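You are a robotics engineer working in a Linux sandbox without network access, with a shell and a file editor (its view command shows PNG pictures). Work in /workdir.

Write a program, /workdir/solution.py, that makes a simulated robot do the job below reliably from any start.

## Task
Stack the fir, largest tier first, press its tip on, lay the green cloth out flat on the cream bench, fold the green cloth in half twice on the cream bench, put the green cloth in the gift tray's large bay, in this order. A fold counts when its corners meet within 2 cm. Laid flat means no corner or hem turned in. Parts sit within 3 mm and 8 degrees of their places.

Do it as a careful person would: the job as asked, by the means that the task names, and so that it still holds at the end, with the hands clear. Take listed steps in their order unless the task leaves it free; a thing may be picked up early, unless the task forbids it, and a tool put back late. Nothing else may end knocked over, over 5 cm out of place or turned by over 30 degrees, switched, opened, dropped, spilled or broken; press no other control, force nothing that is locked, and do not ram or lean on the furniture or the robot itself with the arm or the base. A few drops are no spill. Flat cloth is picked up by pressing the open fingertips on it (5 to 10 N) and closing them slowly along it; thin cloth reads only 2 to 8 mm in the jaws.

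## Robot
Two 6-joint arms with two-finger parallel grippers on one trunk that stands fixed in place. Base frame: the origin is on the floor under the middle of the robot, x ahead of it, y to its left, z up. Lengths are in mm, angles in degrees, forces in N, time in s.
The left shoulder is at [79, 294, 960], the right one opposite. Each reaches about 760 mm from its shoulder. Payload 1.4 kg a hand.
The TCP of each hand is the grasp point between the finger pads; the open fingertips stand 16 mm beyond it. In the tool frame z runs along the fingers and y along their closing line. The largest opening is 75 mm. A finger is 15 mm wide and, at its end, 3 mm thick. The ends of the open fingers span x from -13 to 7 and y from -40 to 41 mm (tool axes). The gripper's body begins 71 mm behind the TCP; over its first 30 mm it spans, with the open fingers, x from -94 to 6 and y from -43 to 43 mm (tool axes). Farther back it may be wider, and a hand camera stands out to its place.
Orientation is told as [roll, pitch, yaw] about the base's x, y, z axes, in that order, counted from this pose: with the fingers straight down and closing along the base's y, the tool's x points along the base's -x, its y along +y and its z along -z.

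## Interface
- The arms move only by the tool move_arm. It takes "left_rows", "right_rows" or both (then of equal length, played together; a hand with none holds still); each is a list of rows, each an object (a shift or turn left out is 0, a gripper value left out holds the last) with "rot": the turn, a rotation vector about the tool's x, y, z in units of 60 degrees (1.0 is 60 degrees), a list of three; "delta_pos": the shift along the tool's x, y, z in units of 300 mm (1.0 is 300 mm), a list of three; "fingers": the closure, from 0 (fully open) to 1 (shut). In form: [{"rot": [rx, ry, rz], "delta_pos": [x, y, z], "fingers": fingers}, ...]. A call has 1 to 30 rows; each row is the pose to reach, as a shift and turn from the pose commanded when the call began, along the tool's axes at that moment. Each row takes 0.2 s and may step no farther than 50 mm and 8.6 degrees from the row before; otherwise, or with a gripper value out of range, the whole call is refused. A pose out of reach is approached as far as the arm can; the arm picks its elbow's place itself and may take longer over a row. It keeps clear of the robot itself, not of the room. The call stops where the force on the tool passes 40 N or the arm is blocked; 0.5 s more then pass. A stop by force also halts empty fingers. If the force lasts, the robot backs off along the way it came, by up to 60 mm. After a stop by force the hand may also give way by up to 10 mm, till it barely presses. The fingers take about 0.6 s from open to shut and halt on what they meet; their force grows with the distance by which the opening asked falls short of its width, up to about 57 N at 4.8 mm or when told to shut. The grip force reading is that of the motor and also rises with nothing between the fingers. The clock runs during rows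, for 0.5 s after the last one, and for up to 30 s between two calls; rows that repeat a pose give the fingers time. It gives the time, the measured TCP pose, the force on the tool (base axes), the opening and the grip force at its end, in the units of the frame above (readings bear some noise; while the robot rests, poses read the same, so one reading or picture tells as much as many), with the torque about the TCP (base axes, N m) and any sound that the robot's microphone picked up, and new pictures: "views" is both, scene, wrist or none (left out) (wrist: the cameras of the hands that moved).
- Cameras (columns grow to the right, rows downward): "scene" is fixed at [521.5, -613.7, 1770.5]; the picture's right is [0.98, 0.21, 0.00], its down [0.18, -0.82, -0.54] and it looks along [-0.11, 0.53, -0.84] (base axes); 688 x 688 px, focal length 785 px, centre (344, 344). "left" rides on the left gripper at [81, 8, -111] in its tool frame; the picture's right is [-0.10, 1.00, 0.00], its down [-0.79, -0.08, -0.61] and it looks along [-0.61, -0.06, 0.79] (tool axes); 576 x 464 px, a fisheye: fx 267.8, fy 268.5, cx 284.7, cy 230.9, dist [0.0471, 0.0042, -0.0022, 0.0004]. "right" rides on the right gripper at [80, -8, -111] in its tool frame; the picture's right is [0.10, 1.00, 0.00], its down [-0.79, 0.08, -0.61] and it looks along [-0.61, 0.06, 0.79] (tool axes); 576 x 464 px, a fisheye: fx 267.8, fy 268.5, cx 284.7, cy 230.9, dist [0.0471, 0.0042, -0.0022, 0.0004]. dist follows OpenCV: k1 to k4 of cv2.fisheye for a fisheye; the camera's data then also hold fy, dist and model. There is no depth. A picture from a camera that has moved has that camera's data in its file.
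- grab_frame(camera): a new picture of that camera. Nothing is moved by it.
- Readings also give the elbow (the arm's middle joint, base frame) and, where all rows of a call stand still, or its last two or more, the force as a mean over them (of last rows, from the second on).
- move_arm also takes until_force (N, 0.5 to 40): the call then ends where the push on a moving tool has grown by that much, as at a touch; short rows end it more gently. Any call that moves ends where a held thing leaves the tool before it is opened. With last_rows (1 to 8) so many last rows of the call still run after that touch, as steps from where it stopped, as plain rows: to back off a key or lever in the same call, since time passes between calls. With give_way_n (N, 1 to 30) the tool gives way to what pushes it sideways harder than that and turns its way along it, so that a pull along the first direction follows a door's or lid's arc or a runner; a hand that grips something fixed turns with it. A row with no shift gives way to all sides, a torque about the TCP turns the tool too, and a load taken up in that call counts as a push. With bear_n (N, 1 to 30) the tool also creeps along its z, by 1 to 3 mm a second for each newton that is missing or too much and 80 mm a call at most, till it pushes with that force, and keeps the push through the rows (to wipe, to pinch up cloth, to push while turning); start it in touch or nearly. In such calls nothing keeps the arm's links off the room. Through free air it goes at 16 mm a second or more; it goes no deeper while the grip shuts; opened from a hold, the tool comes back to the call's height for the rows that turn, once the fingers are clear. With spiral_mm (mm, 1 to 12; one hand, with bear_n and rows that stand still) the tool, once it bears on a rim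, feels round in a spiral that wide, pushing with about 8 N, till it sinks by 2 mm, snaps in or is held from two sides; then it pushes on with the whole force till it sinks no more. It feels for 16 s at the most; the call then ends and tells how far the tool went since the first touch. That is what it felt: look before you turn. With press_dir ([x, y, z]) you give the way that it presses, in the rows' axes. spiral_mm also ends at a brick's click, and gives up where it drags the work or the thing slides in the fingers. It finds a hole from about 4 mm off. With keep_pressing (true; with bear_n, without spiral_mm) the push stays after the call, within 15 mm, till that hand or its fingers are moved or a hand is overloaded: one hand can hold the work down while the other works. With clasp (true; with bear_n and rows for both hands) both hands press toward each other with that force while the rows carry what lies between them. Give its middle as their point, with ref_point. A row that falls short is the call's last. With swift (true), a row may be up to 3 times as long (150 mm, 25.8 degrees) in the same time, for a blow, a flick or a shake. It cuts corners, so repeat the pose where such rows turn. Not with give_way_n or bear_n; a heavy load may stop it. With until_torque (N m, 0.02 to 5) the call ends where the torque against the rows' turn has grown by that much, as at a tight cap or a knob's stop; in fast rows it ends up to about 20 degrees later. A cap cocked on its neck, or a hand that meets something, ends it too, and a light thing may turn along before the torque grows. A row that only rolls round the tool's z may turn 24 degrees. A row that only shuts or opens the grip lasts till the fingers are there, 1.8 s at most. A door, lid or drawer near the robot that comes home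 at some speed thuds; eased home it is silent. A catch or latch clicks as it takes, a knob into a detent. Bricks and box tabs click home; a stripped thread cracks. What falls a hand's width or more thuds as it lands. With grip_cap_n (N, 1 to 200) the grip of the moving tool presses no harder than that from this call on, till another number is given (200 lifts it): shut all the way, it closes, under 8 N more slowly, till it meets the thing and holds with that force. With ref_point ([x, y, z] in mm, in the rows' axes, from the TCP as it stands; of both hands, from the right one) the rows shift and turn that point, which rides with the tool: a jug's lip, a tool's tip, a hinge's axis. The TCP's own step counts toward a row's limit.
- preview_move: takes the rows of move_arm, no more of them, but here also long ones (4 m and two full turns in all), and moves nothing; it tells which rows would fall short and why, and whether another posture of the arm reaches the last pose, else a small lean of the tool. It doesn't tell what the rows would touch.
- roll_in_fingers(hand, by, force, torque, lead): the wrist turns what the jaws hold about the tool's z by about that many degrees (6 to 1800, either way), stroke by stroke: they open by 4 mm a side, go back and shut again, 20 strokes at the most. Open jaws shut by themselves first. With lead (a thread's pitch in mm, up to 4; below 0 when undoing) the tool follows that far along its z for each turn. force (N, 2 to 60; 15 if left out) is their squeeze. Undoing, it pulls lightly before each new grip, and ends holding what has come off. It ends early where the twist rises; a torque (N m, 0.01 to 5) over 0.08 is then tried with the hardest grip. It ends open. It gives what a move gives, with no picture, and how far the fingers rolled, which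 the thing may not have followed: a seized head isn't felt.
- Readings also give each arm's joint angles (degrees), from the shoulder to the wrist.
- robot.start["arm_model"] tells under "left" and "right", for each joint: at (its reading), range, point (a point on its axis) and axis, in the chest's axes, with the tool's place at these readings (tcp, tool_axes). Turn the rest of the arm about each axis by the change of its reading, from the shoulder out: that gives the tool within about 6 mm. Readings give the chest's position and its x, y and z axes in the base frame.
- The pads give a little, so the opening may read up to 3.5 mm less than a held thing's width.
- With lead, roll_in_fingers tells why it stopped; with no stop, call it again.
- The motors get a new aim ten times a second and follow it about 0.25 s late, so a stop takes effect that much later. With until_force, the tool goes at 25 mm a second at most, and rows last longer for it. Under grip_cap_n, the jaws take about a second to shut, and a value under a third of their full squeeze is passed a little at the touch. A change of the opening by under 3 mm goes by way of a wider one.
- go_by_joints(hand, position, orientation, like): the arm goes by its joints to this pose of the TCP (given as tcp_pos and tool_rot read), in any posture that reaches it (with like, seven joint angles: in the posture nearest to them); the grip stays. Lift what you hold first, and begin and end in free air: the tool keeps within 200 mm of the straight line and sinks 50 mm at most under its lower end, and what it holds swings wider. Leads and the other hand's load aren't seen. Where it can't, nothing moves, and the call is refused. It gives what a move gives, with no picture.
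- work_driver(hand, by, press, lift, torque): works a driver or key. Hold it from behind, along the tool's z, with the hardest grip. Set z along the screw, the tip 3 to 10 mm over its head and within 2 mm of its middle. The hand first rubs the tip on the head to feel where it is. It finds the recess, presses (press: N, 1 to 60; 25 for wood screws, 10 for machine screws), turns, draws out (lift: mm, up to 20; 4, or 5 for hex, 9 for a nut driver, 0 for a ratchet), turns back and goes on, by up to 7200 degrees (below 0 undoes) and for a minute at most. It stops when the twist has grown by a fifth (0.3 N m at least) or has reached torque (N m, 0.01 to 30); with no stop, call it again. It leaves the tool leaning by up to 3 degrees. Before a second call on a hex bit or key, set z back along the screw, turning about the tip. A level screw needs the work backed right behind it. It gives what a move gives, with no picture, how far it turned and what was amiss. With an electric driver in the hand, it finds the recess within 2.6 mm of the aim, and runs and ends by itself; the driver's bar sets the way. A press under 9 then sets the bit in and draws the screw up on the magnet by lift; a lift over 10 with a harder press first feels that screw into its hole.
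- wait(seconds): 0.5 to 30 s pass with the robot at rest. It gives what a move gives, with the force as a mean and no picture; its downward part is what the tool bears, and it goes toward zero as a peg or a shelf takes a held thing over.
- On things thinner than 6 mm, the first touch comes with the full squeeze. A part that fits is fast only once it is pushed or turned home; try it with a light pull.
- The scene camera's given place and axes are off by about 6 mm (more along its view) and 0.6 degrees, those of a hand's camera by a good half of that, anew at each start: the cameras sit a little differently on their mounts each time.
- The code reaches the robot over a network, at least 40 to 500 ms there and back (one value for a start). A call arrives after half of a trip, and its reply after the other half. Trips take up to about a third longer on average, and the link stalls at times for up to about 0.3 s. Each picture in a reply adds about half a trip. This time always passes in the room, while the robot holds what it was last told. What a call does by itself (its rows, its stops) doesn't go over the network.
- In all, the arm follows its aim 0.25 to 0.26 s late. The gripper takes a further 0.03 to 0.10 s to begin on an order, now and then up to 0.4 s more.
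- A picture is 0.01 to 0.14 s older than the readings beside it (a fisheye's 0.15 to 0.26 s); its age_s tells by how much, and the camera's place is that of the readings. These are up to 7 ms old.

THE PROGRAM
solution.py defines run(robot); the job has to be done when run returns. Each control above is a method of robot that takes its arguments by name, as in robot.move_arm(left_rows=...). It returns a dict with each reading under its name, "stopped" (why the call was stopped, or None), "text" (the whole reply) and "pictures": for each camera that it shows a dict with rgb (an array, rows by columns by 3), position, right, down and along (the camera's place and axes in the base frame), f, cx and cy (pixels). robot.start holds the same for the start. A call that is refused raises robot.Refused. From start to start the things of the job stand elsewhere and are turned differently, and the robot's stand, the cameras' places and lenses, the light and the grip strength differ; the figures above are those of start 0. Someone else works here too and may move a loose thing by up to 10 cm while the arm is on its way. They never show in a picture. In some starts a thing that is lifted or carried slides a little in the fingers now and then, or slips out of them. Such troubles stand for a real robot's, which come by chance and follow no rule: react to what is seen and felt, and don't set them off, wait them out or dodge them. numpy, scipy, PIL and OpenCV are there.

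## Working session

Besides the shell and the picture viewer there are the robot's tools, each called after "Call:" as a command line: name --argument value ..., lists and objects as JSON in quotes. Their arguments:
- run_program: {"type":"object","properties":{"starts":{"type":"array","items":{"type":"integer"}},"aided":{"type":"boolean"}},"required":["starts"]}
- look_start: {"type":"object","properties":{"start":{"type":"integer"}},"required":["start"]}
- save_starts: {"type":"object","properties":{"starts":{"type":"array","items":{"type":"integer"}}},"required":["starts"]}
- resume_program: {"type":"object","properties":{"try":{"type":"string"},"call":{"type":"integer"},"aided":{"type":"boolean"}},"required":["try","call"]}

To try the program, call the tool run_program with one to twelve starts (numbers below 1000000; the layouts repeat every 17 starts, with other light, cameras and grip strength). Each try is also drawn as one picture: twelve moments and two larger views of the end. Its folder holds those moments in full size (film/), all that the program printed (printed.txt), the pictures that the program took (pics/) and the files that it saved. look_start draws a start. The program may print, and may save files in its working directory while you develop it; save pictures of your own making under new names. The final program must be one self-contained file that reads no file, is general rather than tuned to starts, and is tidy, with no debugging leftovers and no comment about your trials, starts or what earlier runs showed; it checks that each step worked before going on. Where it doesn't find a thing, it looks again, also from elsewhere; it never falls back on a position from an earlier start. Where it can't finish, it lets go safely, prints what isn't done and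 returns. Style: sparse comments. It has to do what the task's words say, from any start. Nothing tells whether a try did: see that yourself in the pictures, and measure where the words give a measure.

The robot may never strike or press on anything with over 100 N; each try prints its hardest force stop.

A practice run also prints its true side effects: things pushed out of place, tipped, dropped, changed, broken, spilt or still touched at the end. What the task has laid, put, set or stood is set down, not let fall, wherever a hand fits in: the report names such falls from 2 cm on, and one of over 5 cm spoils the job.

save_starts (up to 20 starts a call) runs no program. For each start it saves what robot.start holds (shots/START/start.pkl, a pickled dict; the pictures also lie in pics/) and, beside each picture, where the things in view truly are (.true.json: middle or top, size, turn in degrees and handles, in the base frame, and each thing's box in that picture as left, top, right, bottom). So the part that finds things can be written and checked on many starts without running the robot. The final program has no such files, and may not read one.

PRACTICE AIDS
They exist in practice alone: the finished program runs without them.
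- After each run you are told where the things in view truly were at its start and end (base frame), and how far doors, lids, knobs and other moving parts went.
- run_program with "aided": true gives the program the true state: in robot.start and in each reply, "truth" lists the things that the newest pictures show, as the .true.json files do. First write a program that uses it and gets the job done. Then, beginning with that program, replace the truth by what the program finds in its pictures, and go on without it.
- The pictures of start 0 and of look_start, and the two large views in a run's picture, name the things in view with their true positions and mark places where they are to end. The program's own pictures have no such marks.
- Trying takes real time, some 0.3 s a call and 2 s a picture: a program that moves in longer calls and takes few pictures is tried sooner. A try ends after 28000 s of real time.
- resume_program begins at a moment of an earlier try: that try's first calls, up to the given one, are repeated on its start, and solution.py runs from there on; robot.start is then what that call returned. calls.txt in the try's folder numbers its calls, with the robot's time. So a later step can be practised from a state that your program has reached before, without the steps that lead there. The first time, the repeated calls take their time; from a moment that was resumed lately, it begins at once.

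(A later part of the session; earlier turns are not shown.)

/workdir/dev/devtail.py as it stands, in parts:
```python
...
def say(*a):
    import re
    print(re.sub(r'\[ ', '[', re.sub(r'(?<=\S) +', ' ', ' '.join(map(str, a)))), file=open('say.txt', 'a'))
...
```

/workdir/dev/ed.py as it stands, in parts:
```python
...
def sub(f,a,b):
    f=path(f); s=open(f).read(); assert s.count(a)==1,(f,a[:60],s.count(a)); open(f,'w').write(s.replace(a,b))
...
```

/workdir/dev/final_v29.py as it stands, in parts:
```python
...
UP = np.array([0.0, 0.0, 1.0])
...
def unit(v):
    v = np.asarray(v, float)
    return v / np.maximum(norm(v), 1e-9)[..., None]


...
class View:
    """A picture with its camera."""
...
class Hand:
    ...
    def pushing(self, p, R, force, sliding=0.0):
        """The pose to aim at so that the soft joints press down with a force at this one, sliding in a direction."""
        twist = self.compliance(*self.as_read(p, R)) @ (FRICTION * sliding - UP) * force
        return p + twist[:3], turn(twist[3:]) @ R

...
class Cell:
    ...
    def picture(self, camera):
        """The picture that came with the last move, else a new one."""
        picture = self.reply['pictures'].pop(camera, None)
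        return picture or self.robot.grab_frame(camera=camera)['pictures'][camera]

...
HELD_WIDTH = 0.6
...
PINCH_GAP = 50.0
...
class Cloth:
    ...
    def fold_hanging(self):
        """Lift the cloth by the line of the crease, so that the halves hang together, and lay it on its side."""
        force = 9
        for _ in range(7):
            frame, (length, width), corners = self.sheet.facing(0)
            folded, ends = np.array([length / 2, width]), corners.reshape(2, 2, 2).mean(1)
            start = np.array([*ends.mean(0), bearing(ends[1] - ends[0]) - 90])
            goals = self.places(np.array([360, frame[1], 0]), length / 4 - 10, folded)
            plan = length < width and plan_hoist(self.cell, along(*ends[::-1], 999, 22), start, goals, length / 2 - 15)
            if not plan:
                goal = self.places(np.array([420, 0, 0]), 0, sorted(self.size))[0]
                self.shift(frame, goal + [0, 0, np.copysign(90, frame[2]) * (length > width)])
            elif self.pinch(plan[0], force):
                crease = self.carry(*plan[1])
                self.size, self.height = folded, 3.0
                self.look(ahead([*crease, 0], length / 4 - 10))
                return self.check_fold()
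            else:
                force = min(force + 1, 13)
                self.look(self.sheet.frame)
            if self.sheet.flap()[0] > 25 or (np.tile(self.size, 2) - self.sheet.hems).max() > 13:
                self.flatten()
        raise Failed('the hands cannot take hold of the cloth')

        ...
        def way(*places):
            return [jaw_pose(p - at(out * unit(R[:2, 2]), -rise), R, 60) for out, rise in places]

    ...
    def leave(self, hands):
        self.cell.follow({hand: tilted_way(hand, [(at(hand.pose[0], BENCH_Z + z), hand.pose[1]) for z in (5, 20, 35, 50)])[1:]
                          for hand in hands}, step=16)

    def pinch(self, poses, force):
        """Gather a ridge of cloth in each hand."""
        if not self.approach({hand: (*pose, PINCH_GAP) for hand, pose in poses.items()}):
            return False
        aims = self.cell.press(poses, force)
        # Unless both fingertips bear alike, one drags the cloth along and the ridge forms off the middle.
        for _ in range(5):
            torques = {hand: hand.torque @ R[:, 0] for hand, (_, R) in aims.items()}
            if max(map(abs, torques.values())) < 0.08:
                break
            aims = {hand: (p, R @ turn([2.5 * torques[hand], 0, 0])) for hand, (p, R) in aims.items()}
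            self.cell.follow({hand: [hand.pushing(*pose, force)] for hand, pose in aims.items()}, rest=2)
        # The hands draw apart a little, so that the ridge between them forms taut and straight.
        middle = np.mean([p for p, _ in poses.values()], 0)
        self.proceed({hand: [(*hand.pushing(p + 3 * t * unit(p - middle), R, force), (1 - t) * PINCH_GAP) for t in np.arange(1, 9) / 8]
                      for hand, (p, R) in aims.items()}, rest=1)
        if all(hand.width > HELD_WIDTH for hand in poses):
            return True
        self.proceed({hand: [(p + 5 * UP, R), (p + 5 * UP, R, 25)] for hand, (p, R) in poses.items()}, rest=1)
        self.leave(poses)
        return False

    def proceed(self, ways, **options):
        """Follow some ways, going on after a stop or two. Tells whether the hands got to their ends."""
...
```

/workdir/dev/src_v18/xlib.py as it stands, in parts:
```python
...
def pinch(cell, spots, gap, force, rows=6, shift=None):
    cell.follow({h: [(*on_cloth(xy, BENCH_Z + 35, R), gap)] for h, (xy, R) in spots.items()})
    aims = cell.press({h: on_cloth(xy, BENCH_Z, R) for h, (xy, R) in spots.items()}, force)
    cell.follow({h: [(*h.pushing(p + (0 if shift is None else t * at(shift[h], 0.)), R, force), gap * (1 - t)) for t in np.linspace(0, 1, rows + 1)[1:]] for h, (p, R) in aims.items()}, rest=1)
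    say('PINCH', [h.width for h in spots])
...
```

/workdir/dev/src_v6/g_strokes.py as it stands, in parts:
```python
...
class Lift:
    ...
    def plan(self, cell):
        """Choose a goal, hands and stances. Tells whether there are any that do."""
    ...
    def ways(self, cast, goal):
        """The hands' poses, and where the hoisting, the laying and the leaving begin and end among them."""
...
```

```bash
cd /workdir; cat src/g_strokes.py; sed -n 1,296p src/d_cell.py
```

```text
# ------------------------------------------------------ hands on the cloth

HOVER = 40.0
PINCH_GAP = 50.0
FINGER_WEB = np.array([-90.0, 0.0, -60.0])
TILTS = at(grid([-84, -84], [85, 85], 4).reshape(-1, 2), 0.0)


def touch_pose(xy, R, rise=0.0):
    """The pose whose fingertips are on the cloth at a point of the bench, or so far above it."""
    corner = lowest_corner(R) * (abs(R[2, 0]) > 0.05)
    return at(xy, BENCH_Z + 1 + rise) - corner * [0.6, 0.6, 1], R


def tilted_way(hand, poses):
    """The poses, each tilted as far as the arm needs to reach it."""
    turns = Rotation.from_rotvec(TILTS, degrees=True).as_matrix()
    spare = np.array([slack(hand.side, p, turns @ R) for p, R in (hand.as_read(*pose) for pose in poses)])
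    wanted = np.minimum(np.arange(len(poses)) + 1, 4.5)
    tilts = np.zeros((len(poses), 3))
    for _ in range(3):
        tilts[1:-1] = gaussian_filter1d(tilts, 0.8, axis=0, mode='nearest')[1:-1]
        tilts = TILTS[(np.minimum(spare, wanted[:, None]) - 0.05 * cdist(tilts, TILTS)).argmax(1)]
    return [(p, turn(tilt) @ R) for (p, R), tilt in zip(poses, tilts)]


def stages(*frames):
    """Planar frames some 30 mm apart, through the given ones."""
    legs = [np.linspace(a, b, int(norm((b - a) * [1, 1, 3]) / 30) + 2)[1:] for a, b in zip(frames, frames[1:])]
    return np.vstack([frames[0], *legs])


def arc(start, end):
    """Planar frames that turn evenly about the one pole which takes the start to the end."""
    t, swing = np.linspace(0, 1, len(stages(start, end))), end[2] - start[2]
    chords = norm(end[:2] - start[:2]) * t * np.sinc(t * swing / 360) / np.sinc(swing / 360)
    return at(start[:2] + chords[:, None] * heading(bearing(end - start) + (t - 1) * swing / 2), start[2] + t * swing)


def carried(spots, frames):
    """The tracks of some spots that ride with the frames."""
    return np.stack([place(frame, local(frames[0], spots)) for frame in frames], -2)


def strain(mass, tracks):
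    """How far cloth that moves on some tracks would be ahead of the fingers or beside them, and so apt to bunch."""
    line = np.linspace(tracks[0], tracks[-1], 7)[:, None, :-1]
    steps = np.diff(mass, axis=1)
    front, aside = dot(mass[:, :-1] - line, unit(steps)), dot(mass[:, :-1] - line, perp(unit(steps)))
    return np.sqrt(np.average((np.maximum(front, -0.1 * front) + 0.6 * np.abs(aside)).min(0) ** 2, weights=norm(steps) + 1e-9))


def bite(yaw, slope, slant, spin=-90):
    """Jaws above and below a hem. They point along the yaw, downward by a slope and along the hem by a slant."""
    return attitude(yaw, 90 - slope) @ turn([0, 0, spin]) @ turn([0, -slant, 0])


def jaw_pose(tip, R, gap):
    """The pose and gap at which the lower fingertip is at a point."""
    return tip + gap / 2 * np.sign(R[2, 1]) * R[:, 1], R, gap


def finger_choices(cell, hand, track, swings, apart):
    """Ways for a shut hand's tip along a track, leaning to the side that apart names, as (merit, poses)."""
    tilts = TILTS[(norm(TILTS) < 56) & (TILTS % 8 == 0).all(1)]
    turns, found = Rotation.from_rotvec(tilts, degrees=True).as_matrix(), []
    for yaw in range(-150, 181, 30):
        upright = [attitude(yaw + swing, 0) for swing in np.broadcast_to(swings, len(track))]
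        spare = np.array([np.minimum(*(slack(hand.side, *hand.roughly(at(xy, BENCH_Z + z), turns @ R)) for z in (0, 40)))
                          for xy, R in zip(track, upright)])
        spare[np.array([(turns @ R @ FINGER_WEB)[:, 2] < 16 for R in upright])] = -90
        for splay in (0, 16, 32) if apart.any() else (0,):
            lean = wish = splay * np.cross(UP, at(apart, 0.0))
            for _ in range(2):
                best = (np.minimum(spare, 9) - 0.1 * cdist(lean, tilts)).argmax(1)
                lean = gaussian_filter1d(tilts[best], 0.8, axis=0, mode='nearest')
            if spare[np.arange(len(track)), best].min() < 5:
                continue
            poses = [touch_pose(xy, turn(tilt) @ R) for xy, tilt, R in zip(track, lean, upright)]
            room = min(cell.clearance(hand, *pose, 0, alone=True) for pose in poses)
            if room > 10:
                # A finger that does not yield upward as it slides digs in.
                give = min(hand.compliance(*hand.roughly(p, R))[2] @ (UP + 0.6 * unit(q - p)) for (q, _), (p, R) in zip(poses, poses[1:]))
                found.append((0.3 * min(room, 25) + 12 * min(give, 0.35) - 0.1 * (norm(lean).max() + norm(lean - wish).max()) - 0.005 * abs(yaw), poses))
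    return found


def swept(hand, way):
    """The arm's spheres along a way and over its ends, where they are and where the robot's guard takes them to be."""
    poses = way[::2] + way[-1:] + [(p + HOVER * UP, R) for p, R in (way[0], way[-1])]
    return [arm_balls(hand.side, *version, 0) for pose in poses for version in (pose, hand.roughly(*pose))]


def finger_ways(cell, tracks, swings=0.0):
    """Give one or two tracks on the bench to the shut hands. Returns their poses, or None."""
    options = []
    for hands in (cell.hands, cell.hands[::-1]):
        if (any(norm(track - SHOULDER[hand.side][:2]).max() > 650 for hand, track in zip(hands, tracks))
                or ((tracks[0] - tracks[-1])[:, 1] * np.sign(SHOULDER[hands[0].side][1])).min() < -10):
            continue
        choices = [[(merit, way, swept(hand, way)) for merit, way in finger_choices(cell, hand, track, swings, unit(track - other))]
                   for hand, track, other in zip(hands, tracks, tracks[::-1])]
        for option in itertools.product(*choices):
            merits, ways, balls = zip(*option)
            room = min(map(ball_gap, *balls)) if len(ways) > 1 else 50
            if room > 25:
                options.append((sum(merits) + 0.2 * min(room, 50), dict(zip(hands, ways))))
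    for _, ways in sorted(options, key=lambda option: -option[0]):
        if all(slack(hand.side, *hand.as_read(*pose)) > 2 for hand, way in ways.items() for pose in way):
            return ways
    return None


def pinch_choices(cell, hand, frames):
    """Rotations with which a hand can pinch along each of some frames, as (merit, first pose, the arm's spheres)."""
    found = []
    for yaw, lean in itertools.product((94, 274), range(-25, 41, 5)):
        poses = [touch_pose(frame, attitude(frame[2] + yaw, lean), rise) for rise in (0, HOVER) for frame in frames]
        spare = min(slack(hand.side, *pose) for pose in poses)
        if spare >= 4 and all(hand.reaches(*pose) for pose in poses):
            room = min(cell.clearance(hand, *pose, PINCH_GAP, alone=True) for pose in poses)
            if room > 10:
                found.append((0.5 * min(spare, 15) + 0.2 * min(room, 25) - 0.1 * abs(lean), poses[0],
                              [arm_balls(hand.side, *pose, PINCH_GAP) for pose in poses]))
    return found


def shows_ridge(view, p, R):
    """Whether a hand's view has cloth standing up between its dark, shut fingertips."""
    u, v = np.int32(view.project(p + 5 * R[:, 0]))
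    patch = view.rgb[v - 12:v + 36, u - 18:u + 19, 1]
    finger, cloth = np.median(patch[-6:]), np.median(patch[:6])
    beside = cv2.morphologyEx(patch, cv2.MORPH_OPEN, np.ones((1, 13)))
    between = (beside < finger + 0.2 * (cloth - finger)) & (patch - beside > 0.25 * (cloth - finger))
    say('NOTE', 'ridge%d' % between[:, 7:-7].any(1).sum())  #dev
    return between[:, 7:-7].any(1).sum() > 10


def hoisting_ways(pinches, start, goal, hang):
    """Ways that hoist the cloth till it hangs free, lay it down trailing behind the hands, and draw them out.

    The frames lie midway between the pinches and point along the trailing cloth.
    """
    first, last, back = at(start, 0.0), at(goal, 0.0), at(heading(goal[2]), 0.0)
    top = last + (hang + 75) * back + (hang + 35) * UP
    # The hems are brushed backward at a shallow angle before they bear any weight, or they would tuck under.
    knots = [first, at(first + 0.3 * (top - first), top[2]), top]
    knots += [last + s * back + z * UP for s, z in ((hang + 55, hang), (hang - 15, hang - 28), (0, 8), (-30, 24), (-30, 50))]
    legs = [[first]] + [np.linspace(a, b, int(norm(b - a) / 30) + 2)[1:] for a, b in zip(knots, knots[1:])]
    ends = np.cumsum([len(leg) for leg in legs])[[0, 2, 5, 7]]
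    ways = {}
    for hand, (p, R) in pinches.items():
        poses = []
        for k, middle in enumerate(np.vstack(legs), 1):
            about = turn(np.interp(k, [3, ends[1]], [0, wrap(goal[2] - start[2])]) * UP)
            tilt = turn(np.interp(k, [ends[1] - 5, *ends[1:3]], [0, 20, 30]) * np.cross(back, UP))
            poses.append((middle + about @ (p - first), tilt @ about @ R))
        ways[hand] = tilted_way(hand, poses)
    return [{hand: way[a:b] for hand, way in ways.items()} for a, b in zip(ends, ends[1:])]


def passable(cell, ways):
    """Whether both hands have room and reach on ways that they go together."""
    return (all(hand.reaches(*pose) and cell.clearance(hand, *pose, 20, alone=True) > 8
                for hand, way in ways.items() for pose in way)
            and all(ball_gap(*(arm_balls(hand.side, *pose, 20) for hand, pose in zip(ways, poses))) > 12
                    for poses in zip(*ways.values())))


def plan_hoist(cell, spots, start, goals, hang):
    """The hands' poses for pinching the left and the right spot, and their ways to one of some goals, or None."""
    for goal in goals:
        choices = [pinch_choices(cell, hand, at(carried(spot, [start, goal]), [start[2], goal[2]]))
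                   for hand, spot in zip(cell.hands, spots)]
        options = []
        for option in itertools.product(*choices):
            merits, poses, balls = zip(*option)
            room = min(map(ball_gap, *balls))
            if room > 14:
                options.append((sum(merits) + 0.3 * min(room, 30), dict(zip(cell.hands, poses))))
        for _, pinches in sorted(options, key=lambda option: -option[0])[:8]:
            legs = hoisting_ways(pinches, start, goal, hang)
            if all(passable(cell, ways) for ways in legs):
                say('plan', start, goal, [Rotation.from_matrix(R @ DOWN).as_euler('xyz', degrees=True) for _, R in pinches.values()])  #dev
                return pinches, legs
    return None


# ------------------------------------------------------- moving and looking

class Cell:
    """The robot and what it knows of the bench."""

    def __init__(self, robot):
        self.robot = robot
        self.left, self.right = Hand('left', robot.start), Hand('right', robot.start)
        self.hands = self.left, self.right
        self.camera = View(robot.start['pictures']['scene'])
        self.bench = self.tray = self.post = None
        self.parts = {}
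        self.heard = ''

    def other(self, hand):
        return self.right if hand is self.left else self.left

    def drive(self, tracks, **options):
        """Play rows of (position, rotation, gap), given as read. Tells whether they ran to the end."""
        views = options.pop('views', None)
        # A picture is older than its readings, so the arms rest before it.
        count = max(len(track) for track in tracks.values()) + 2 * bool(views)
        for first in range(0, count, 30):
            rows = {}
            for hand, track in tracks.items():
                p0, R0 = hand.aim
                track = (track + track[-1:] * count)[first:min(first + 30, count)]
                rows[hand.side + '_rows'] = [
                    {'delta_pos': (R0.T @ (p + R @ TCP - p0 - R0 @ TCP) / 300).tolist(),
                     'rot': (turn_of(R0.T @ R) / 60).tolist(),
                     'fingers': float(np.clip(1 - gap / 75, 0, 1))} for p, R, gap in track]
                hand.aim, hand.gap = track[-1][:2], track[-1][2]
            if views and first + 30 >= count:
                options['views'] = views
            self.reply = self.robot.move_arm(**rows, **options)
            self.heard += self.reply.get('heard', '')
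            cut = bool(self.reply['stopped']) or 'out of reach' in self.reply['text']
            for hand in self.hands:
                hand.read(self.reply)
                if hand in tracks and cut:
                    hand.aim, hand.adrift = hand.reading, True
            for hand in tracks: trace(self, hand, count, options)  #dev
            if cut:
                return False
        return True

    def follow(self, ways, step=30.0, swing=7.0, rest=0, **options):
        """Move hands together through true poses (position, rotation[, gap]) on straight lines."""
        knots = {}
        for hand, way in ways.items():
            knots[hand] = [(*hand.aim, hand.gap)]
            for p, R, *gap in way:
                knots[hand].append((*hand.as_read(p, R), gap[0] if gap else knots[hand][-1][2]))
        tracks = {hand: [] for hand in ways}
        for legs in zip(*(zip(k, k[1:]) for k in knots.values())):
            rows = max(max(norm(b[0] - a[0]) / step, norm(turn_of(a[1].T @ b[1])) / swing) for a, b in legs)
            for track, (a, b) in zip(tracks.values(), legs):
                for t in np.linspace(0, 1, max(1, int(np.ceil(rows - 0.1))) + 1)[1:]:
                    track.append((a[0] + t * (b[0] - a[0]), a[1] @ turn(t * turn_of(a[1].T @ b[1])),
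                                  a[2] + t * (b[2] - a[2])))
        return self.drive({hand: track + track[-1:] * rest for hand, track in tracks.items()}, **options)

    def glide(self, hand, *pose, **options):
        return self.follow({hand: [pose]}, **options)

    def grip(self, hand, gap, **options):
        return self.drive({hand: [(*hand.aim, gap)] * 2}, **options)

    def clearance(self, hand, p, R, gap, without=None, alone=False):
        """The room that an arm has at a pose, the bench's top aside."""
        links, balls = link_balls(hand.side, p, R), hand_balls(p, R, gap)
        if hand.load:
            balls = np.vstack([balls, [[*at(p[:2] + hand.load * heading(a), p[2]), 2] for a in range(0, 360, 45)]])
        # The robot guards its own body by the pose that it reads.
        read = np.column_stack([p - hand.bias[:3] + (balls[:, :3] - p) @ turn(hand.bias[3:]), balls[:, 3]])
        gaps = [block_gap(balls, PLATFORM) - 5, block_gap(read, PLATFORM) - 12, ball_gap(balls, links[:8])]
        balls = np.vstack([balls, links[4:]])
        if not alone:
            gaps.append(ball_gap(balls, arm_balls(self.other(hand).side, *self.other(hand).reading, 75)))
        if self.bench is not None:
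            gaps.append(BENCH_SIZE[0] / 2 - (local(self.bench, balls)[:, 0] + balls[:, 3]).max())
            gaps.append(tray_gap(balls, self.tray))
        pillars = [(centre, part.radius, BENCH_Z + part.height) for part, centre in self.parts.items()]
        if self.post is not None:
            pillars += [(self.post, *size) for size in FIR_ENVELOPE]
        return min(gaps + [pillar_gap(balls, *pillar) for pillar in pillars if pillar[0] is not without])

    def route(self, hand, p, R, gap):
        """Read poses on a way by the joints, arching as high and wide as it must."""
        start, goal = solve_arm(hand.side, *hand.aim), solve_arm(hand.side, *hand.as_read(p, R))
        t, rng = np.linspace(0, 1, 61)[:, None], np.random.default_rng(0)
        ramp = np.clip(np.minimum(t, 1 - t) * 4, 0, 1)
        rise = np.array([0, -1, 0, 1, 0, 0])
        detours = [(arch * rise, arch * rise) for arch in (0, 6, 12, 20, 30, 42)]
        detours += list(rng.uniform(5, 35, (70, 2, 1)) * rise + rng.normal(0, [12, 5, 18, 8, 15, 20], (70, 2, 6)))
        best = None
        for rank, (first, last) in enumerate(detours):
            s = np.clip((t - 0.17) / 0.66, 0, 1) if rank else t
            qs = start + s * (goal - start) + ramp * (first + s * (last - first))
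            qs[1:-1] = np.clip(qs[1:-1], *(JOINT_RANGE + [-2, 2]).T)
            poses = [pose_arm(hand.side, q)[2] for q in qs]
            room = np.array([min(self.clearance(hand, *pose, max(gap, hand.width)),
                                 lowest(hand_balls(*pose, 75)) - BENCH_Z - 15) for pose in poses[::2]])
            ends = np.minimum(np.where(t[::2, 0] < 0.5, room[0], room[-1]) - 3, 25)
            lack = min((room - ends - ramp[::2, 0] * (25 - ends)).min(), 0)
            if best is None or lack > best[0] + 1:
                best = lack, poses
            if best[0] >= -1 - 0.05 * rank:
                break
        if best[0] < -2: say('   route lack', round(best[0], 1))  #dev
        return best[1]

    def travel(self, hand, p, R, gap=None, step=42.0, again=True, **options):
        """Go through free air to a true pose."""
        gap = hand.gap if gap is None else gap
        if hand.adrift:
            self.restate_aim(hand)
        poses = [hand.aim] + self.route(hand, p, R, gap)[1:]
        joints = np.abs(np.diff([solve_arm(hand.side, *pose) for pose in poses], axis=0)).max(1)
        cost = np.cumsum([0] + [max(norm(b[0] - a[0]) / step, norm(turn_of(a[1].T @ b[1])) / 8, q / 10, 1e-6)
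                                for a, b, q in zip(poses, poses[1:], joints)])
        track = []
        for mark in np.interp(np.linspace(0, cost[-1], int(cost[-1]) + 2)[1:], cost, np.arange(len(cost))):
            i = min(int(mark), len(poses) - 2)
            (pa, Ra), (pb, Rb), t = poses[i], poses[i + 1], mark - i
            track.append((pa + t * (pb - pa), Ra @ turn(t * turn_of(Ra.T @ Rb)), gap))
        return (self.drive({hand: track + track[-1:]}, **options)
                or again and not hand.load and self.travel(hand, p, R, gap, step / 2, False, **options))

    def restate_aim(self, hand):
        """Rows count from the last commanded pose, which is known only roughly after a move was cut short."""
        q = np.clip(solve_arm(hand.side, *hand.aim), *JOINT_RANGE.T)
        p, R = pose_arm(hand.side, q)[2]
        try:
            self.reply = self.robot.go_by_joints(
                hand=hand.side, position=(p + R @ TCP).tolist(),
                orientation=Rotation.from_matrix(R @ DOWN).as_euler('xyz', degrees=True).tolist())
        except self.robot.Refused:
            say('   RESTATE refused')  #dev
            return
        hand.read(self.reply)
        hand.adrift = bool(self.reply['stopped'])
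        hand.aim = hand.reading if hand.adrift else (p, R)
        say('   RESTATE'); trace(self, hand, 0, {})  #dev

    def hide_robot(self, view, hands):
        """Mark what the platform and these arms cover in a view."""
        view = view.posed(view.t, view.R)
        shape = view.blind.shape
        rays = view.rays(grid([1.5, 1.5], shape, 4)[..., ::-1])
        hidden = screened(view.t, view.t + rays, np.vstack([hand.balls for hand in hands]))
        frame, size, low, high = PLATFORM
        ends = [(at(frame[:2] + k * (size / 2 + 6), z) - view.t) / (rays + 1e-9) for k, z in ((-1, low), (1, high))]
        hidden |= np.maximum(np.minimum(*ends).max(-1), 0) < np.maximum(*ends).min(-1)
        view.blind = view.blind | (cv2.resize(np.uint8(hidden), shape[::-1], interpolation=cv2.INTER_NEAREST) > 0)
        return view

    def picture(self, camera):
        """The picture that came with the last move, else a new one."""
        picture = self.reply['pictures'].pop(camera, None)
        return picture or self.robot.grab_frame(camera=camera)['pictures'][camera]

    def glance(self, hand):
        """The hand's view, placed by the edges of bench and tray; view.hand is the hand's true pose."""
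        view, (p, R) = hand.eye(self.picture(hand.side)), hand.reading
        twist, cov = hand.error(p, R)
        view.blind = self.hide_robot(view.moved(twist, p), [self.other(hand)]).blind
        points, inward = map(np.vstack, zip(room_edges(view, self.bench, self.tray)(self.bench, self.tray),
                                            tray_foot(self.tray, local(self.tray, view.t))))
        blind = view.blind | view.gripper | (cv2.dilate(np.uint8(view.green > 0.15), np.ones((7, 7))) > 0)

        def draw(x):
            trial = view.moved(twist + x, p)
            return trial.project(points), trial.normals(points, inward)

        for doubt in (0, 1):
            cov = cov + doubt * np.diag(np.square([10, 10, 10, 1.5, 1.5, 1.5]))
            x, info, matched = fit_edges(view.grey, blind, draw, cov, 25, noise=1.5)
            shown = (~pick(blind, draw(x)[0])).sum()
            found = matched.sum() >= max(15 + 25 * doubt, (0.55 + 0.2 * doubt) * shown)
            if found:
                break
        say('   glance' + '?' * doubt, hand.side, matched.sum(), '/', shown, 'twist', twist, 'x', x, 'sd', np.sqrt(np.diag(cov))[:3], np.sqrt(np.diag(np.linalg.inv(np.linalg.inv(cov) + info)))[:3])  #dev
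        if not found:
            x = np.zeros(6)
        else:
            own = np.linalg.inv(info + 1e-4 * np.eye(6))
            hand.learn(twist + x + own @ np.linalg.solve(cov, x), own, afresh=doubt)
        view = view.moved(twist + x, p)
        view.hand = p + (twist + x)[:3], turn((twist + x)[3:]) @ R
        return view

    def stand_aside(self, hand, points):
        """Take an arm out of the scene camera's view of some points."""
        def hidden(balls):
            return screened(self.camera.t, points, balls).mean()

        outward, here = np.sign(SHOULDER[hand.side][1]), hand.pose[0]
        options = []
        for swing in (-25, 0, 25, 50, 75):
            for radius, z, lean in ((215, 985.0, 8), (300, 985.0, 8), (330, 1150.0, 40)):
                p = at(SHOULDER[hand.side][:2] + radius * heading(outward * swing), z)
                R = attitude(outward * swing, lean)
                options.append((hidden(arm_balls(hand.side, p, R, 75)) + 1e-6 * norm(p - here) - 1e-5 * min(swing, 0), p, R))
        least, p, R = min(options, key=lambda option: option[0])
        if hidden(hand.balls) > least:
            self.travel(hand, p, R)

    def make_way(self, hand):
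        """Draw an arm back over its own side."""
        outward = np.sign(SHOULDER[hand.side][1])
        p = hand.pose[0]
        if outward * p[1] < 270 or p[2] < 950:
            self.travel(hand, at(SHOULDER[hand.side][:2] + 215 * heading(outward * 25), 985.0), attitude(outward * 25, 8))

    def overlook(self, points):
        """The scene camera's view, with the arms clear of some points."""
        for hand in self.hands:
            self.stand_aside(hand, points)
        self.reply = {'pictures': {}}
        view = View(self.picture('scene')).posed(self.camera.t, self.camera.R)
        return self.hide_robot(view, self.hands)

    def peer(self, spot):
        """The nearer hand's view straight down at a spot."""
        hand = self.left if spot[1] > 0 else self.right
        self.warm_up(hand)
        self.make_way(self.other(hand))
        radial = bearing(spot[:2] - SHOULDER[hand.side][:2])
        for short, twist in itertools.product((0, 60, -60, 130, 200, 300, 400), (0, 50, -50, 95, -95)):
            R = attitude(radial + twist, bearing([360, short * heading(twist)[0]]) - 16)
            p = at(spot[:2] - short * heading(radial), BENCH_Z + 360) - R @ [100, 0, -127]
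            if slack(hand.side, *hand.roughly(p, R)) > 5 and self.clearance(hand, p, R, 75) > 20:
                self.travel(hand, p, R, 75, views='wrist')
                break
        view = self.glance(hand)
        view.blind = view.blind | view.gripper
        return view

    def bench_points(self):
        return at(place(self.bench, grid(-BENCH_SIZE / 2 + 20, BENCH_SIZE / 2, 45).reshape(-1, 2)), BENCH_Z)

    def on_bench(self, points, margin=0.0):
        return (np.abs(local(self.bench, points)) < BENCH_SIZE / 2 - margin).all(-1)

    def off_tray(self, points):
        return (np.abs(local(self.tray, points)) - TRAY_SIZE / 2).max(-1)

    def learn_room(self):
        """Find bench and tray, and the scene camera's true pose over them."""
        for far in (800, 500, 650):
            room = find_room(self.overlook(at(grid([200, -500], [far, 500], 50).reshape(-1, 2), BENCH_Z)))
            if room:
                break
        else:
            raise Failed('the bench and the tray were not found')
        self.camera, self.bench, self.tray = room
        say('room', self.bench, self.tray)  #dev

    def note_tray(self, view):
        """Follow the tray, and the fir in it, if the scene camera shows that it has been moved."""
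        tray = find_tray(view, self.bench)
        say('   tray', None if tray is None else tray - self.tray)  #dev
        if tray is not None and norm((tray - self.tray) * [1, 1, 3]) > 4:
            self.post = None if self.post is None else place(tray, local(self.tray, self.post))
            self.tray = tray

    def warm_up(self, hand):
        """First fixes of a hand's true pose, from high above."""
        outward = np.sign(SHOULDER[hand.side][1])
        for x, y, z, yaw in ((410, 200, 980, 0), (380, 140, 900, -35), (410, 260, 940, 25), (370, 120, 980, -20)):
            if len(hand.fixes) >= 2:
                return
            self.make_way(self.other(hand))
            self.travel(hand, np.array([x, outward * y, z + 30.0 * (outward < 0)]), attitude(outward * yaw, 14), 75, views='wrist')
            self.glance(hand)
        if not hand.fixes:
            raise Failed(f'the {hand.side} camera does not see the bench')

    def press(self, poses, force):
        """Lower hands onto what lies at their poses and bear on it. Returns the poses that do so."""
        self.follow({hand: [(p + 7 * UP, R)] for hand, (p, R) in poses.items()}, step=14, rest=2)
        free = {hand: 0.6 * hand.force[2] + np.clip(hand.pose[0][2] - p[2] - 8, 0, 5) for hand, (p, _) in poses.items()}
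        aims = {hand: (p + (p - hand.pose[0]) * [0.6, 0.6, 0], R) for hand, (p, R) in poses.items()}
        for _ in range(6):
            self.follow({hand: [hand.pushing(*aims[hand], force)] for hand in poses}, step=5, rest=2)
            if self.reply['stopped']:
                return {hand: (at(p, hand.pose[0][2] + 1), R) for hand, (p, R) in aims.items()}
            lack = {hand: 0.4 * (aims[hand][0][2] - hand.pose[0][2]) + 0.35 * (force + free[hand] - hand.force[2])
                    for hand in poses}
            if all(abs(depth) < 0.5 + 0.06 * force for depth in lack.values()):
                break
            aims = {hand: (p - lack[hand] * UP, R) for hand, (p, R) in aims.items()}
        return aims
```

```bash
cd /workdir; cat dev/build.sh; cat dev/x18.py; cat dev/state.py; cat dev/an48.py; cat src/z_main.py
```

```text
#!/bin/bash
cd /workdir
if [ "$1" = final ]; then cat src/[a-z]_*.py | grep -v '#dev$' > solution.py
else cat src/[a-z]_*.py "$@" dev/devtail.py > solution.py; fi
python3 -m py_compile solution.py && wc -l solution.py; date
_carry = Cloth.carry
def carry(self, up, down, away):
    wrist(self.cell, self.cell.left, 'shut')
    return _carry(self, up, down, away)
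Cloth.carry = carry
# state.py SRC RUN:START:CALL ... -> dev/blob.py with the program's state at these calls (replayed offline)
import sys,glob,pickle,base64,zlib,numpy as np
src=sys.argv[1]; G={'__name__':'x'}
for f in sorted(glob.glob(src+'/[a-z]_*.py')): exec(compile(open(f).read(),f,'exec'),G)
exec(open(glob.glob(src+'/xlib.py')[0] if glob.glob(src+'/xlib.py') else '/workdir/dev/xlib.py').read(),G)
for n in 'say stash step trace'.split(): G[n]=lambda *a,**k:None
G['seen']=lambda *a,**k:None
class Stop(BaseException): pass
class Fake:
    class Refused(Exception): pass
    def __init__(s,log,n): s.log,s.n,s.k,s.start,s.truth=log,n,0,log[0][2],{}
    def __getattr__(s,name):
        def call(**kw):
            if s.k>=s.n: raise Stop
            while name!='grab_frame' and s.log[s.k+1][0]=='grab_frame': s.k+=1
            if name=='go_by_joints' and s.log[s.k+1][0]!=name: raise s.Refused
            s.k+=1; assert s.log[s.k][0]==name,(s.k,name,s.log[s.k][0])
            r=s.log[s.k][2]; return {**r,'pictures':dict(r['pictures'])}
        return call
try: B={}; exec(open('/workdir/dev/blob.py').read().split('\ndef ')[0],B); out=B['STATES']
except FileNotFoundError: out={}
for a in sys.argv[2:]:
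    r,st,n=map(int,a.split(':')); log=pickle.load(open(f'/workdir/runs/{r:03d}_start{st}/log.pkl','rb'))
    try: G['run'](Fake(log,n))
    except Stop as e:
        tb=e.__traceback__; L={}
        while tb: L[tb.tb_frame.f_code.co_name]=dict(tb.tb_frame.f_locals); tb=tb.tb_next
    cell,cloth=L['run']['cell'],L['run']['cloth']
    plain=lambda d:{k:v for k,v in d.items() if isinstance(v,(int,float,np.ndarray,np.number,tuple,str)) and k not in('hands',)}
    S=dict(name=a,cell=plain(cell.__dict__),cam=(cell.camera.t,cell.camera.R),hands=[h.__dict__ for h in cell.hands],cloth=plain(cloth.__dict__),sheet=cloth.sheet and {k:v for k,v in cloth.sheet.__dict__.items() if k!='flaps'},L={k:plain(v) for k,v in L.items() if k not in('<module>','call','drive','follow')})
    out[a]=S; print(a,list(L),{k:list(v) for k,v in S['L'].items()})
open('/workdir/dev/blob.py','w').write(f'''import pickle,base64,zlib
STATES=pickle.loads(zlib.decompress(base64.b64decode({base64.b64encode(zlib.compress(pickle.dumps(out)))!r})))
def restore(robot):
    cell = Cell(robot); cloth = Cloth(cell)
    S = min(STATES.values(), key=lambda S: sum(norm(h['reading'][0] - g.reading[0]) for h, g in zip(S['hands'], cell.hands)))
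    cell.__dict__.update(S['cell']); cell.camera = cell.camera.posed(*S['cam']); cloth.__dict__.update(S['cloth']); cell.reply = {{'pictures': {{}}}}
    for h, g in zip(S['hands'], cell.hands): g.__dict__.update(h)
    if S['sheet']: cloth.sheet = Sheet.__new__(Sheet); cloth.sheet.__dict__.update(S['sheet'])
    for h in cell.hands: h.aim, h.adrift, h.gap = h.reading, True, h.width
    say('RESTORED', S['name'])
    return cell, cloth, S['L']
''')
from lib import *
import lib
D=pickle.load(open('shut.pkl','rb')); rows=[]
for n,(pic,rep) in D.items():
    lib.say=lambda *a: rows.append((int(a[1][5:]),n))
    shows_ridge(View(pic),*Hand('left',rep).reading)
print(sorted(rows)[:14],sorted(rows)[80])
def withdraw(cell):
    """Set down whatever the hands hold and take them clear of the bench."""
    for hand in cell.hands:
        try:
            p, R = hand.pose
            if hand.gap < 1 and hand.width > HELD_WIDTH:
                cell.glide(hand, at(p, BENCH_Z + 6), R, step=10, until_force=15)
                cell.grip(hand, min(hand.width + 20, 75))
            hand.load = 0.0
            cell.make_way(hand)
        except cell.robot.Refused as refusal:
            print(f'The {hand.side} hand could not withdraw: {refusal}')


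def run(robot):
    cell = Cell(robot)
    cloth = Cloth(cell)
    steps = [('find the bench', cell.learn_room), ('stack the fir and press its tip on', Fir(cell).build),
             ('lay the cloth flat', cloth.flatten), ('fold it once', cloth.fold_hanging),
             ('fold it again', cloth.fold_over), ('put it in the large bay', cloth.pack)]
    try:
        while steps:
            step(' pgfcbr'[len(steps)])  #dev
            steps[0][1]()
            steps.pop(0)
    except (Failed, robot.Refused) as reason:
        print(f'Stopped, since {reason}. Not done: {", ".join(name for name, _ in steps)}.')
    withdraw(cell)
```

```bash
cd /workdir/dev; cat ed.py | head -20; python3 - <<'E'
from ed import *
sub('h_cloth','''        self.proceed({hand: [(*hand.pushing(p + 3 * t * unit(p - middle), R, force), (1 - t) * PINCH_GAP) for t in np.arange(1, 9) / 8]
                      for hand, (p, R) in aims.items()}, rest=1)
        say('PINCH', [hand.width for hand in poses])  #dev
        if all(hand.width > HELD_WIDTH for hand in poses):
            return True
        self.proceed({hand: [(p + 5 * UP, R), (p + 5 * UP, R, 25)] for hand, (p, R) in poses.items()}, rest=1)
        self.leave(poses)
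''','''        ways = {hand: [(*hand.pushing(p + 3 * t * unit(p - middle), R, force), (1 - t) * PINCH_GAP) for t in np.arange(-1, 9) / 8]
                for hand, (p, R) in aims.items()}
        self.proceed({hand: way[2:] for hand, way in ways.items()}, rest=1)
        say('PINCH', [hand.width for hand in poses])  #dev
        if (all(hand.width > HELD_WIDTH for hand in poses)
                and (trusting or shows_ridge(View(self.cell.picture('left')), *self.cell.left.reading))):
            return True
        # Opened while they still bear on it, the fingers smooth the cloth out again.
        self.proceed({hand: way[-2::-1] for hand, way in ways.items()}, rest=1)
        self.leave(poses)
''')
sub('h_cloth','''    def pinch(self, poses, force):
        """Gather a ridge of cloth in each hand."""''','''    def pinch(self, poses, force, trusting):
        """Gather a ridge of cloth in each hand. Unless trusting the jaws alone, see that it has not buckled at the left hem."""''')
sub('h_cloth','self.pinch(plan[0], force):','self.pinch(plan[0], force, trusting=force > 10):')
E
cat > x21.py <<'E'
_ridge = shows_ridge
_count = [0]
def shows_ridge(view, p, R):
    _count[0] += 1
    return _ridge(view, p, R) and _count[0] > 1
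E
cd ..; dev/build.sh dev/xlib.py dev/x21.py
```

```text
def path(f): return '/workdir/'+f if '/' in f else f'/workdir/src/{f}.py'
def sub(f,a,b):
    f=path(f); s=open(f).read(); assert s.count(a)==1,(f,a[:60],s.count(a)); open(f,'w').write(s.replace(a,b))
def between(f,a,b,new):
    f=path(f); s=open(f).read(); assert s.count(a)==1,(f,a,s.count(a)); i=s.index(a); j=s.index(b,i) if b else len(s); open(f,'w').write(s[:i]+new+s[j:])
2461 solution.py
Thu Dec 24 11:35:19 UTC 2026
```

Call:
run_program --starts '[300,311,312,314,315,316]' --aided true

```text
start 300: the program ran to its end; ended at 662 s after 301 calls; force stops 0; side effects: none; picture: runs/077_start300/film.png
truly, at the start (base frame, mm): largest fir tier middle [266.0, -36.0, 748.0], turned 132.0 degrees; large fir tier middle [360.0, -103.0, 748.0], turned -87.0 degrees; middle fir tier middle [615.0, -72.0, 748.0], turned 130.0 degrees; small fir tier middle [507.0, -109.0, 748.0], turned -55.0 degrees; smallest fir tier middle [513.0, -31.0, 748.0], turned 56.0 degrees; fir tip middle [370.0, -17.0, 755.0], turned 168.0 degrees; green cloth middle [514.0, 241.0, 742.0], its own corners [[328.0, 344.0, 741.0], [593.0, 229.0, 742.0], [717.0, 161.0, 741.0], [556.0, 278.0, 741.0]], 65% lying open; cream bench top [507.0, 5.0, 740.0], turned -90.0 degrees; gift tray's large bay top [482.0, -290.0, 745.0], turned -90.0 degrees; fir tree foot middle [317.0, -240.0, 809.0], turned -90.0 degrees; gift tray middle [432.0, -290.0, 755.0], turned -90.0 degrees
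truly, at the end (base frame, mm): largest fir tier middle [318.0, -240.0, 787.0], turned 107.0 degrees; large fir tier middle [318.0, -240.0, 804.0], turned -104.0 degrees; middle fir tier middle [318.0, -240.0, 821.0], turned -163.0 degrees; small fir tier middle [318.0, -240.0, 838.0], turned -103.0 degrees; smallest fir tier middle [318.0, -240.0, 855.0], turned -22.0 degrees; fir tip middle [317.0, -240.0, 879.0], turned 118.0 degrees; green cloth middle [485.0, -288.0, 748.0], its own corners [[414.0, -197.0, 746.0], [412.0, -198.0, 746.0], [416.0, -200.0, 747.0], [411.0, -207.0, 749.0]], 27% lying open; cream bench top [507.0, 5.0, 740.0], turned -90.0 degrees; gift tray's large bay top [482.0, -290.0, 745.0], turned -90.0 degrees; fir tree foot middle [317.0, -240.0, 809.0], turned -90.0 degrees; gift tray middle [432.0, -290.0, 755.0], turned -90.0 degrees

start 311: the program ran to its end; ended at 628 s after 269 calls; force stops 0; side effects: none; picture: runs/077_start311/film.png
truly, at the start (base frame, mm): largest fir tier middle [279.0, -166.0, 748.0], turned -103.0 degrees; large fir tier middle [584.0, -195.0, 748.0], turned -146.0 degrees; middle fir tier middle [373.0, -122.0, 748.0], turned 84.0 degrees; small fir tier middle [365.0, -205.0, 748.0], turned 163.0 degrees; smallest fir tier middle [511.0, -167.0, 748.0], turned 164.0 degrees; fir tip middle [296.0, -99.0, 755.0], turned 82.0 degrees; green cloth middle [413.0, 158.0, 742.0], its own corners [[284.0, 326.0, 741.0], [481.0, 115.0, 742.0], [568.0, 4.0, 741.0], [464.0, 179.0, 741.0]], 64% lying open; cream bench top [457.0, -95.0, 740.0], turned -90.0 degrees; gift tray's large bay top [432.0, -390.0, 745.0], turned -90.0 degrees; fir tree foot middle [267.0, -340.0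, 809.0], turned -90.0 degrees; gift tray middle [382.0, -390.0, 755.0], turned -90.0 degrees
truly, at the end (base frame, mm): largest fir tier middle [267.0, -341.0, 787.0], turned -147.0 degrees; large fir tier middle [267.0, -341.0, 804.0], turned 129.0 degrees; middle fir tier middle [267.0, -341.0, 821.0], turned 41.0 degrees; small fir tier middle [267.0, -342.0, 838.0], turned 135.0 degrees; smallest fir tier middle [267.0, -341.0, 855.0], turned 94.0 degrees; fir tip middle [267.0, -341.0, 880.0], turned 25.0 degrees; green cloth middle [429.0, -395.0, 748.0], its own corners [[353.0, -311.0, 746.0], [352.0, -313.0, 746.0], [352.0, -311.0, 748.0], [350.0, -320.0, 749.0]], 27% lying open; cream bench top [457.0, -95.0, 740.0], turned -90.0 degrees; gift tray's large bay top [432.0, -390.0, 745.0], turned -90.0 degrees; fir tree foot middle [267.0, -341.0, 809.0], turned -90.0 degrees; gift tray middle [382.0, -390.0, 755.0], turned -90.0 degrees

start 312: the program ran to its end; ended at 929 s after 382 calls; force stops 0; side effects: none; picture: runs/077_start312/film.png
truly, at the start (base frame, mm): largest fir tier middle [322.0, -98.0, 748.0], turned 154.0 degrees; large fir tier middle [421.0, -121.0, 748.0], turned -50.0 degrees; middle fir tier middle [262.0, -177.0, 748.0], turned -172.0 degrees; small fir tier middle [394.0, -227.0, 748.0], turned 60.0 degrees; smallest fir tier middle [479.0, -219.0, 748.0], turned 55.0 degrees; fir tip middle [537.0, -111.0, 755.0], turned -38.0 degrees; green cloth middle [386.0, 126.0, 742.0], its own corners [[197.0, 222.0, 741.0], [466.0, 116.0, 742.0], [591.0, 53.0, 741.0], [427.0, 164.0, 741.0]], 65% lying open; cream bench top [457.0, -95.0, 740.0], turned -90.0 degrees; gift tray's large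 bay top [432.0, -390.0, 745.0], turned -90.0 degrees; fir tree foot middle [267.0, -340.0, 809.0], turned -90.0 degrees; gift tray middle [382.0, -390.0, 755.0], turned -90.0 degrees
truly, at the end (base frame, mm): largest fir tier middle [267.0, -343.0, 787.0], turned 105.0 degrees; large fir tier middle [267.0, -343.0, 804.0], turned -108.0 degrees; middle fir tier middle [267.0, -343.0, 821.0], turned 144.0 degrees; small fir tier middle [267.0, -343.0, 838.0], turned 36.0 degrees; smallest fir tier middle [267.0, -343.0, 855.0], turned -8.0 degrees; fir tip middle [267.0, -342.0, 880.0], turned -131.0 degrees; green cloth middle [443.0, -393.0, 748.0], its own corners [[374.0, -297.0, 746.0], [374.0, -301.0, 747.0], [381.0, -299.0, 748.0], [376.0, -306.0, 749.0]], 26% lying open; cream bench top [457.0, -95.0, 740.0], turned -90.0 degrees; gift tray's large bay top [432.0, -390.0, 745.0], turned -90.0 degrees; fir tree foot middle [267.0, -342.0, 809.0], turned -89.0 degrees; gift tray middle [382.0, -390.0, 755.0], turned -90.0 degrees

start 314: the program ran to its end; ended at 724 s after 295 calls; force stops 0; side effects: none; picture: runs/077_start314/film.png
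truly, at the start (base frame, mm): largest fir tier middle [301.0, -116.0, 748.0], turned -109.0 degrees; large fir tier middle [508.0, -49.0, 748.0], turned 95.0 degrees; middle fir tier middle [414.0, -72.0, 748.0], turned 128.0 degrees; small fir tier middle [339.0, 7.0, 748.0], turned 163.0 degrees; smallest fir tier middle [234.0, -13.0, 748.0], turned -100.0 degrees; fir tip middle [421.0, -3.0, 755.0], turned -134.0 degrees; green cloth middle [438.0, 216.0, 742.0], its own corners [[271.0, 347.0, 741.0], [514.0, 191.0, 742.0], [626.0, 105.0, 741.0], [486.0, 245.0, 741.0]], 65% lying open; cream bench top [457.0, 5.0, 740.0], turned -90.0 degrees; gift tray's large bay top [432.0, -290.0, 745.0], turned -90.0 degrees; fir tree foot middle [267.0, -240.0, 809.0], turned -90.0 degrees; gift tray middle [382.0, -290.0, 755.0], turned -90.0 degrees
truly, at the end (base frame, mm): largest fir tier middle [268.0, -241.0, 787.0], turned -121.0 degrees; large fir tier middle [268.0, -241.0, 804.0], turned -119.0 degrees; middle fir tier middle [267.0, -241.0, 821.0], turned 111.0 degrees; small fir tier middle [267.0, -241.0, 838.0], turned 112.0 degrees; smallest fir tier middle [268.0, -241.0, 855.0], turned -54.0 degrees; fir tip middle [267.0, -241.0, 880.0], turned 162.0 degrees; green cloth middle [441.0, -293.0, 748.0], its own corners [[371.0, -199.0, 746.0], [373.0, -200.0, 747.0], [378.0, -203.0, 748.0], [374.0, -206.0, 748.0]], 27% lying open; cream bench top [457.0, 5.0, 740.0], turned -90.0 degrees; gift tray's large bay top [432.0, -290.0, 745.0], turned -90.0 degrees; fir tree foot middle [267.0, -241.0, 809.0], turned -90.0 degrees; gift tray middle [382.0, -290.0, 755.0], turned -90.0 degrees

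start 315: the program ran to its end; ended at 703 s after 305 calls; force stops 0; side effects: none; picture: runs/077_start315/film.png
truly, at the start (base frame, mm): largest fir tier middle [274.0, -114.0, 748.0], turned -19.0 degrees; large fir tier middle [567.0, -85.0, 748.0], turned 95.0 degrees; middle fir tier middle [229.0, 69.0, 748.0], turned -93.0 degrees; small fir tier middle [452.0, -54.0, 748.0], turned 97.0 degrees; smallest fir tier middle [372.0, -100.0, 748.0], turned 77.0 degrees; fir tip middle [452.0, 3.0, 755.0], turned 105.0 degrees; green cloth middle [462.0, 218.0, 742.0], its own corners [[297.0, 351.0, 741.0], [538.0, 192.0, 742.0], [648.0, 104.0, 741.0], [511.0, 246.0, 741.0]], 65% lying open; cream bench top [507.0, 5.0, 740.0], turned -90.0 degrees; gift tray's large bay top [482.0, -290.0, 745.0], turned -90.0 degrees; fir tree foot middle [317.0, -240.0, 809.0], turned -90.0 degrees; gift tray middle [432.0, -290.0, 755.0], turned -90.0 degrees
truly, at the end (base frame, mm): largest fir tier middle [317.0, -242.0, 787.0], turned -43.0 degrees; large fir tier middle [317.0, -242.0, 804.0], turned 75.0 degrees; middle fir tier middle [317.0, -242.0, 821.0], turned -41.0 degrees; small fir tier middle [316.0, -242.0, 838.0], turned -154.0 degrees; smallest fir tier middle [316.0, -242.0, 855.0], turned 56.0 degrees; fir tip middle [316.0, -241.0, 879.0], turned 38.0 degrees; green cloth middle [485.0, -288.0, 748.0], its own corners [[418.0, -193.0, 746.0], [417.0, -195.0, 746.0], [419.0, -194.0, 748.0], [411.0, -207.0, 748.0]], 27% lying open; cream bench top [507.0, 5.0, 740.0], turned -90.0 degrees; gift tray's large bay top [482.0, -290.0, 745.0], turned -90.0 degrees; fir tree foot middle [316.0, -241.0, 809.0], turned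 -90.0 degrees; gift tray middle [432.0, -290.0, 755.0], turned -90.0 degrees

start 316: the program ran to its end; ended at 685 s after 317 calls; force stops 0; side effects: none; picture: runs/077_start316/film.png
truly, at the start (base frame, mm): largest fir tier middle [305.0, -36.0, 748.0], turned -11.0 degrees; large fir tier middle [604.0, 63.0, 748.0], turned 107.0 degrees; middle fir tier middle [206.0, 28.0, 748.0], turned -92.0 degrees; small fir tier middle [394.0, 55.0, 748.0], turned -117.0 degrees; smallest fir tier middle [381.0, -61.0, 748.0], turned 118.0 degrees; fir tip middle [279.0, 42.0, 755.0], turned 130.0 degrees; green cloth middle [427.0, 270.0, 742.0], its own corners [[229.0, 348.0, 741.0], [507.0, 268.0, 742.0], [638.0, 217.0, 741.0], [465.0, 310.0, 741.0]], 65% lying open; cream bench top [457.0, 55.0, 740.0], turned -90.0 degrees; gift tray's large bay top [432.0, -240.0, 745.0], turned -90.0 degrees; fir tree foot middle [267.0, -190.0, 809.0], turned -90.0 degrees; gift tray middle [382.0, -240.0, 755.0], turned -90.0 degrees
truly, at the end (base frame, mm): largest fir tier middle [268.0, -192.0, 787.0], turned -42.0 degrees; large fir tier middle [268.0, -191.0, 804.0], turned 9.0 degrees; middle fir tier middle [269.0, -191.0, 821.0], turned -31.0 degrees; small fir tier middle [268.0, -192.0, 838.0], turned 179.0 degrees; smallest fir tier middle [268.0, -191.0, 855.0], turned 96.0 degrees; fir tip middle [268.0, -191.0, 879.0], turned 90.0 degrees; green cloth middle [431.0, -243.0, 748.0], its own corners [[355.0, -155.0, 746.0], [355.0, -156.0, 747.0], [358.0, -158.0, 748.0], [355.0, -162.0, 749.0]], 28% lying open; cream bench top [457.0, 55.0, 740.0], turned -90.0 degrees; gift tray's large bay top [432.0, -240.0, 745.0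], turned -90.0 degrees; gift tray middle [382.0, -240.0, 755.0], turned -90.0 degrees; fir tree foot middle [268.0, -191.0, 809.0], turned -90.0 degrees
```

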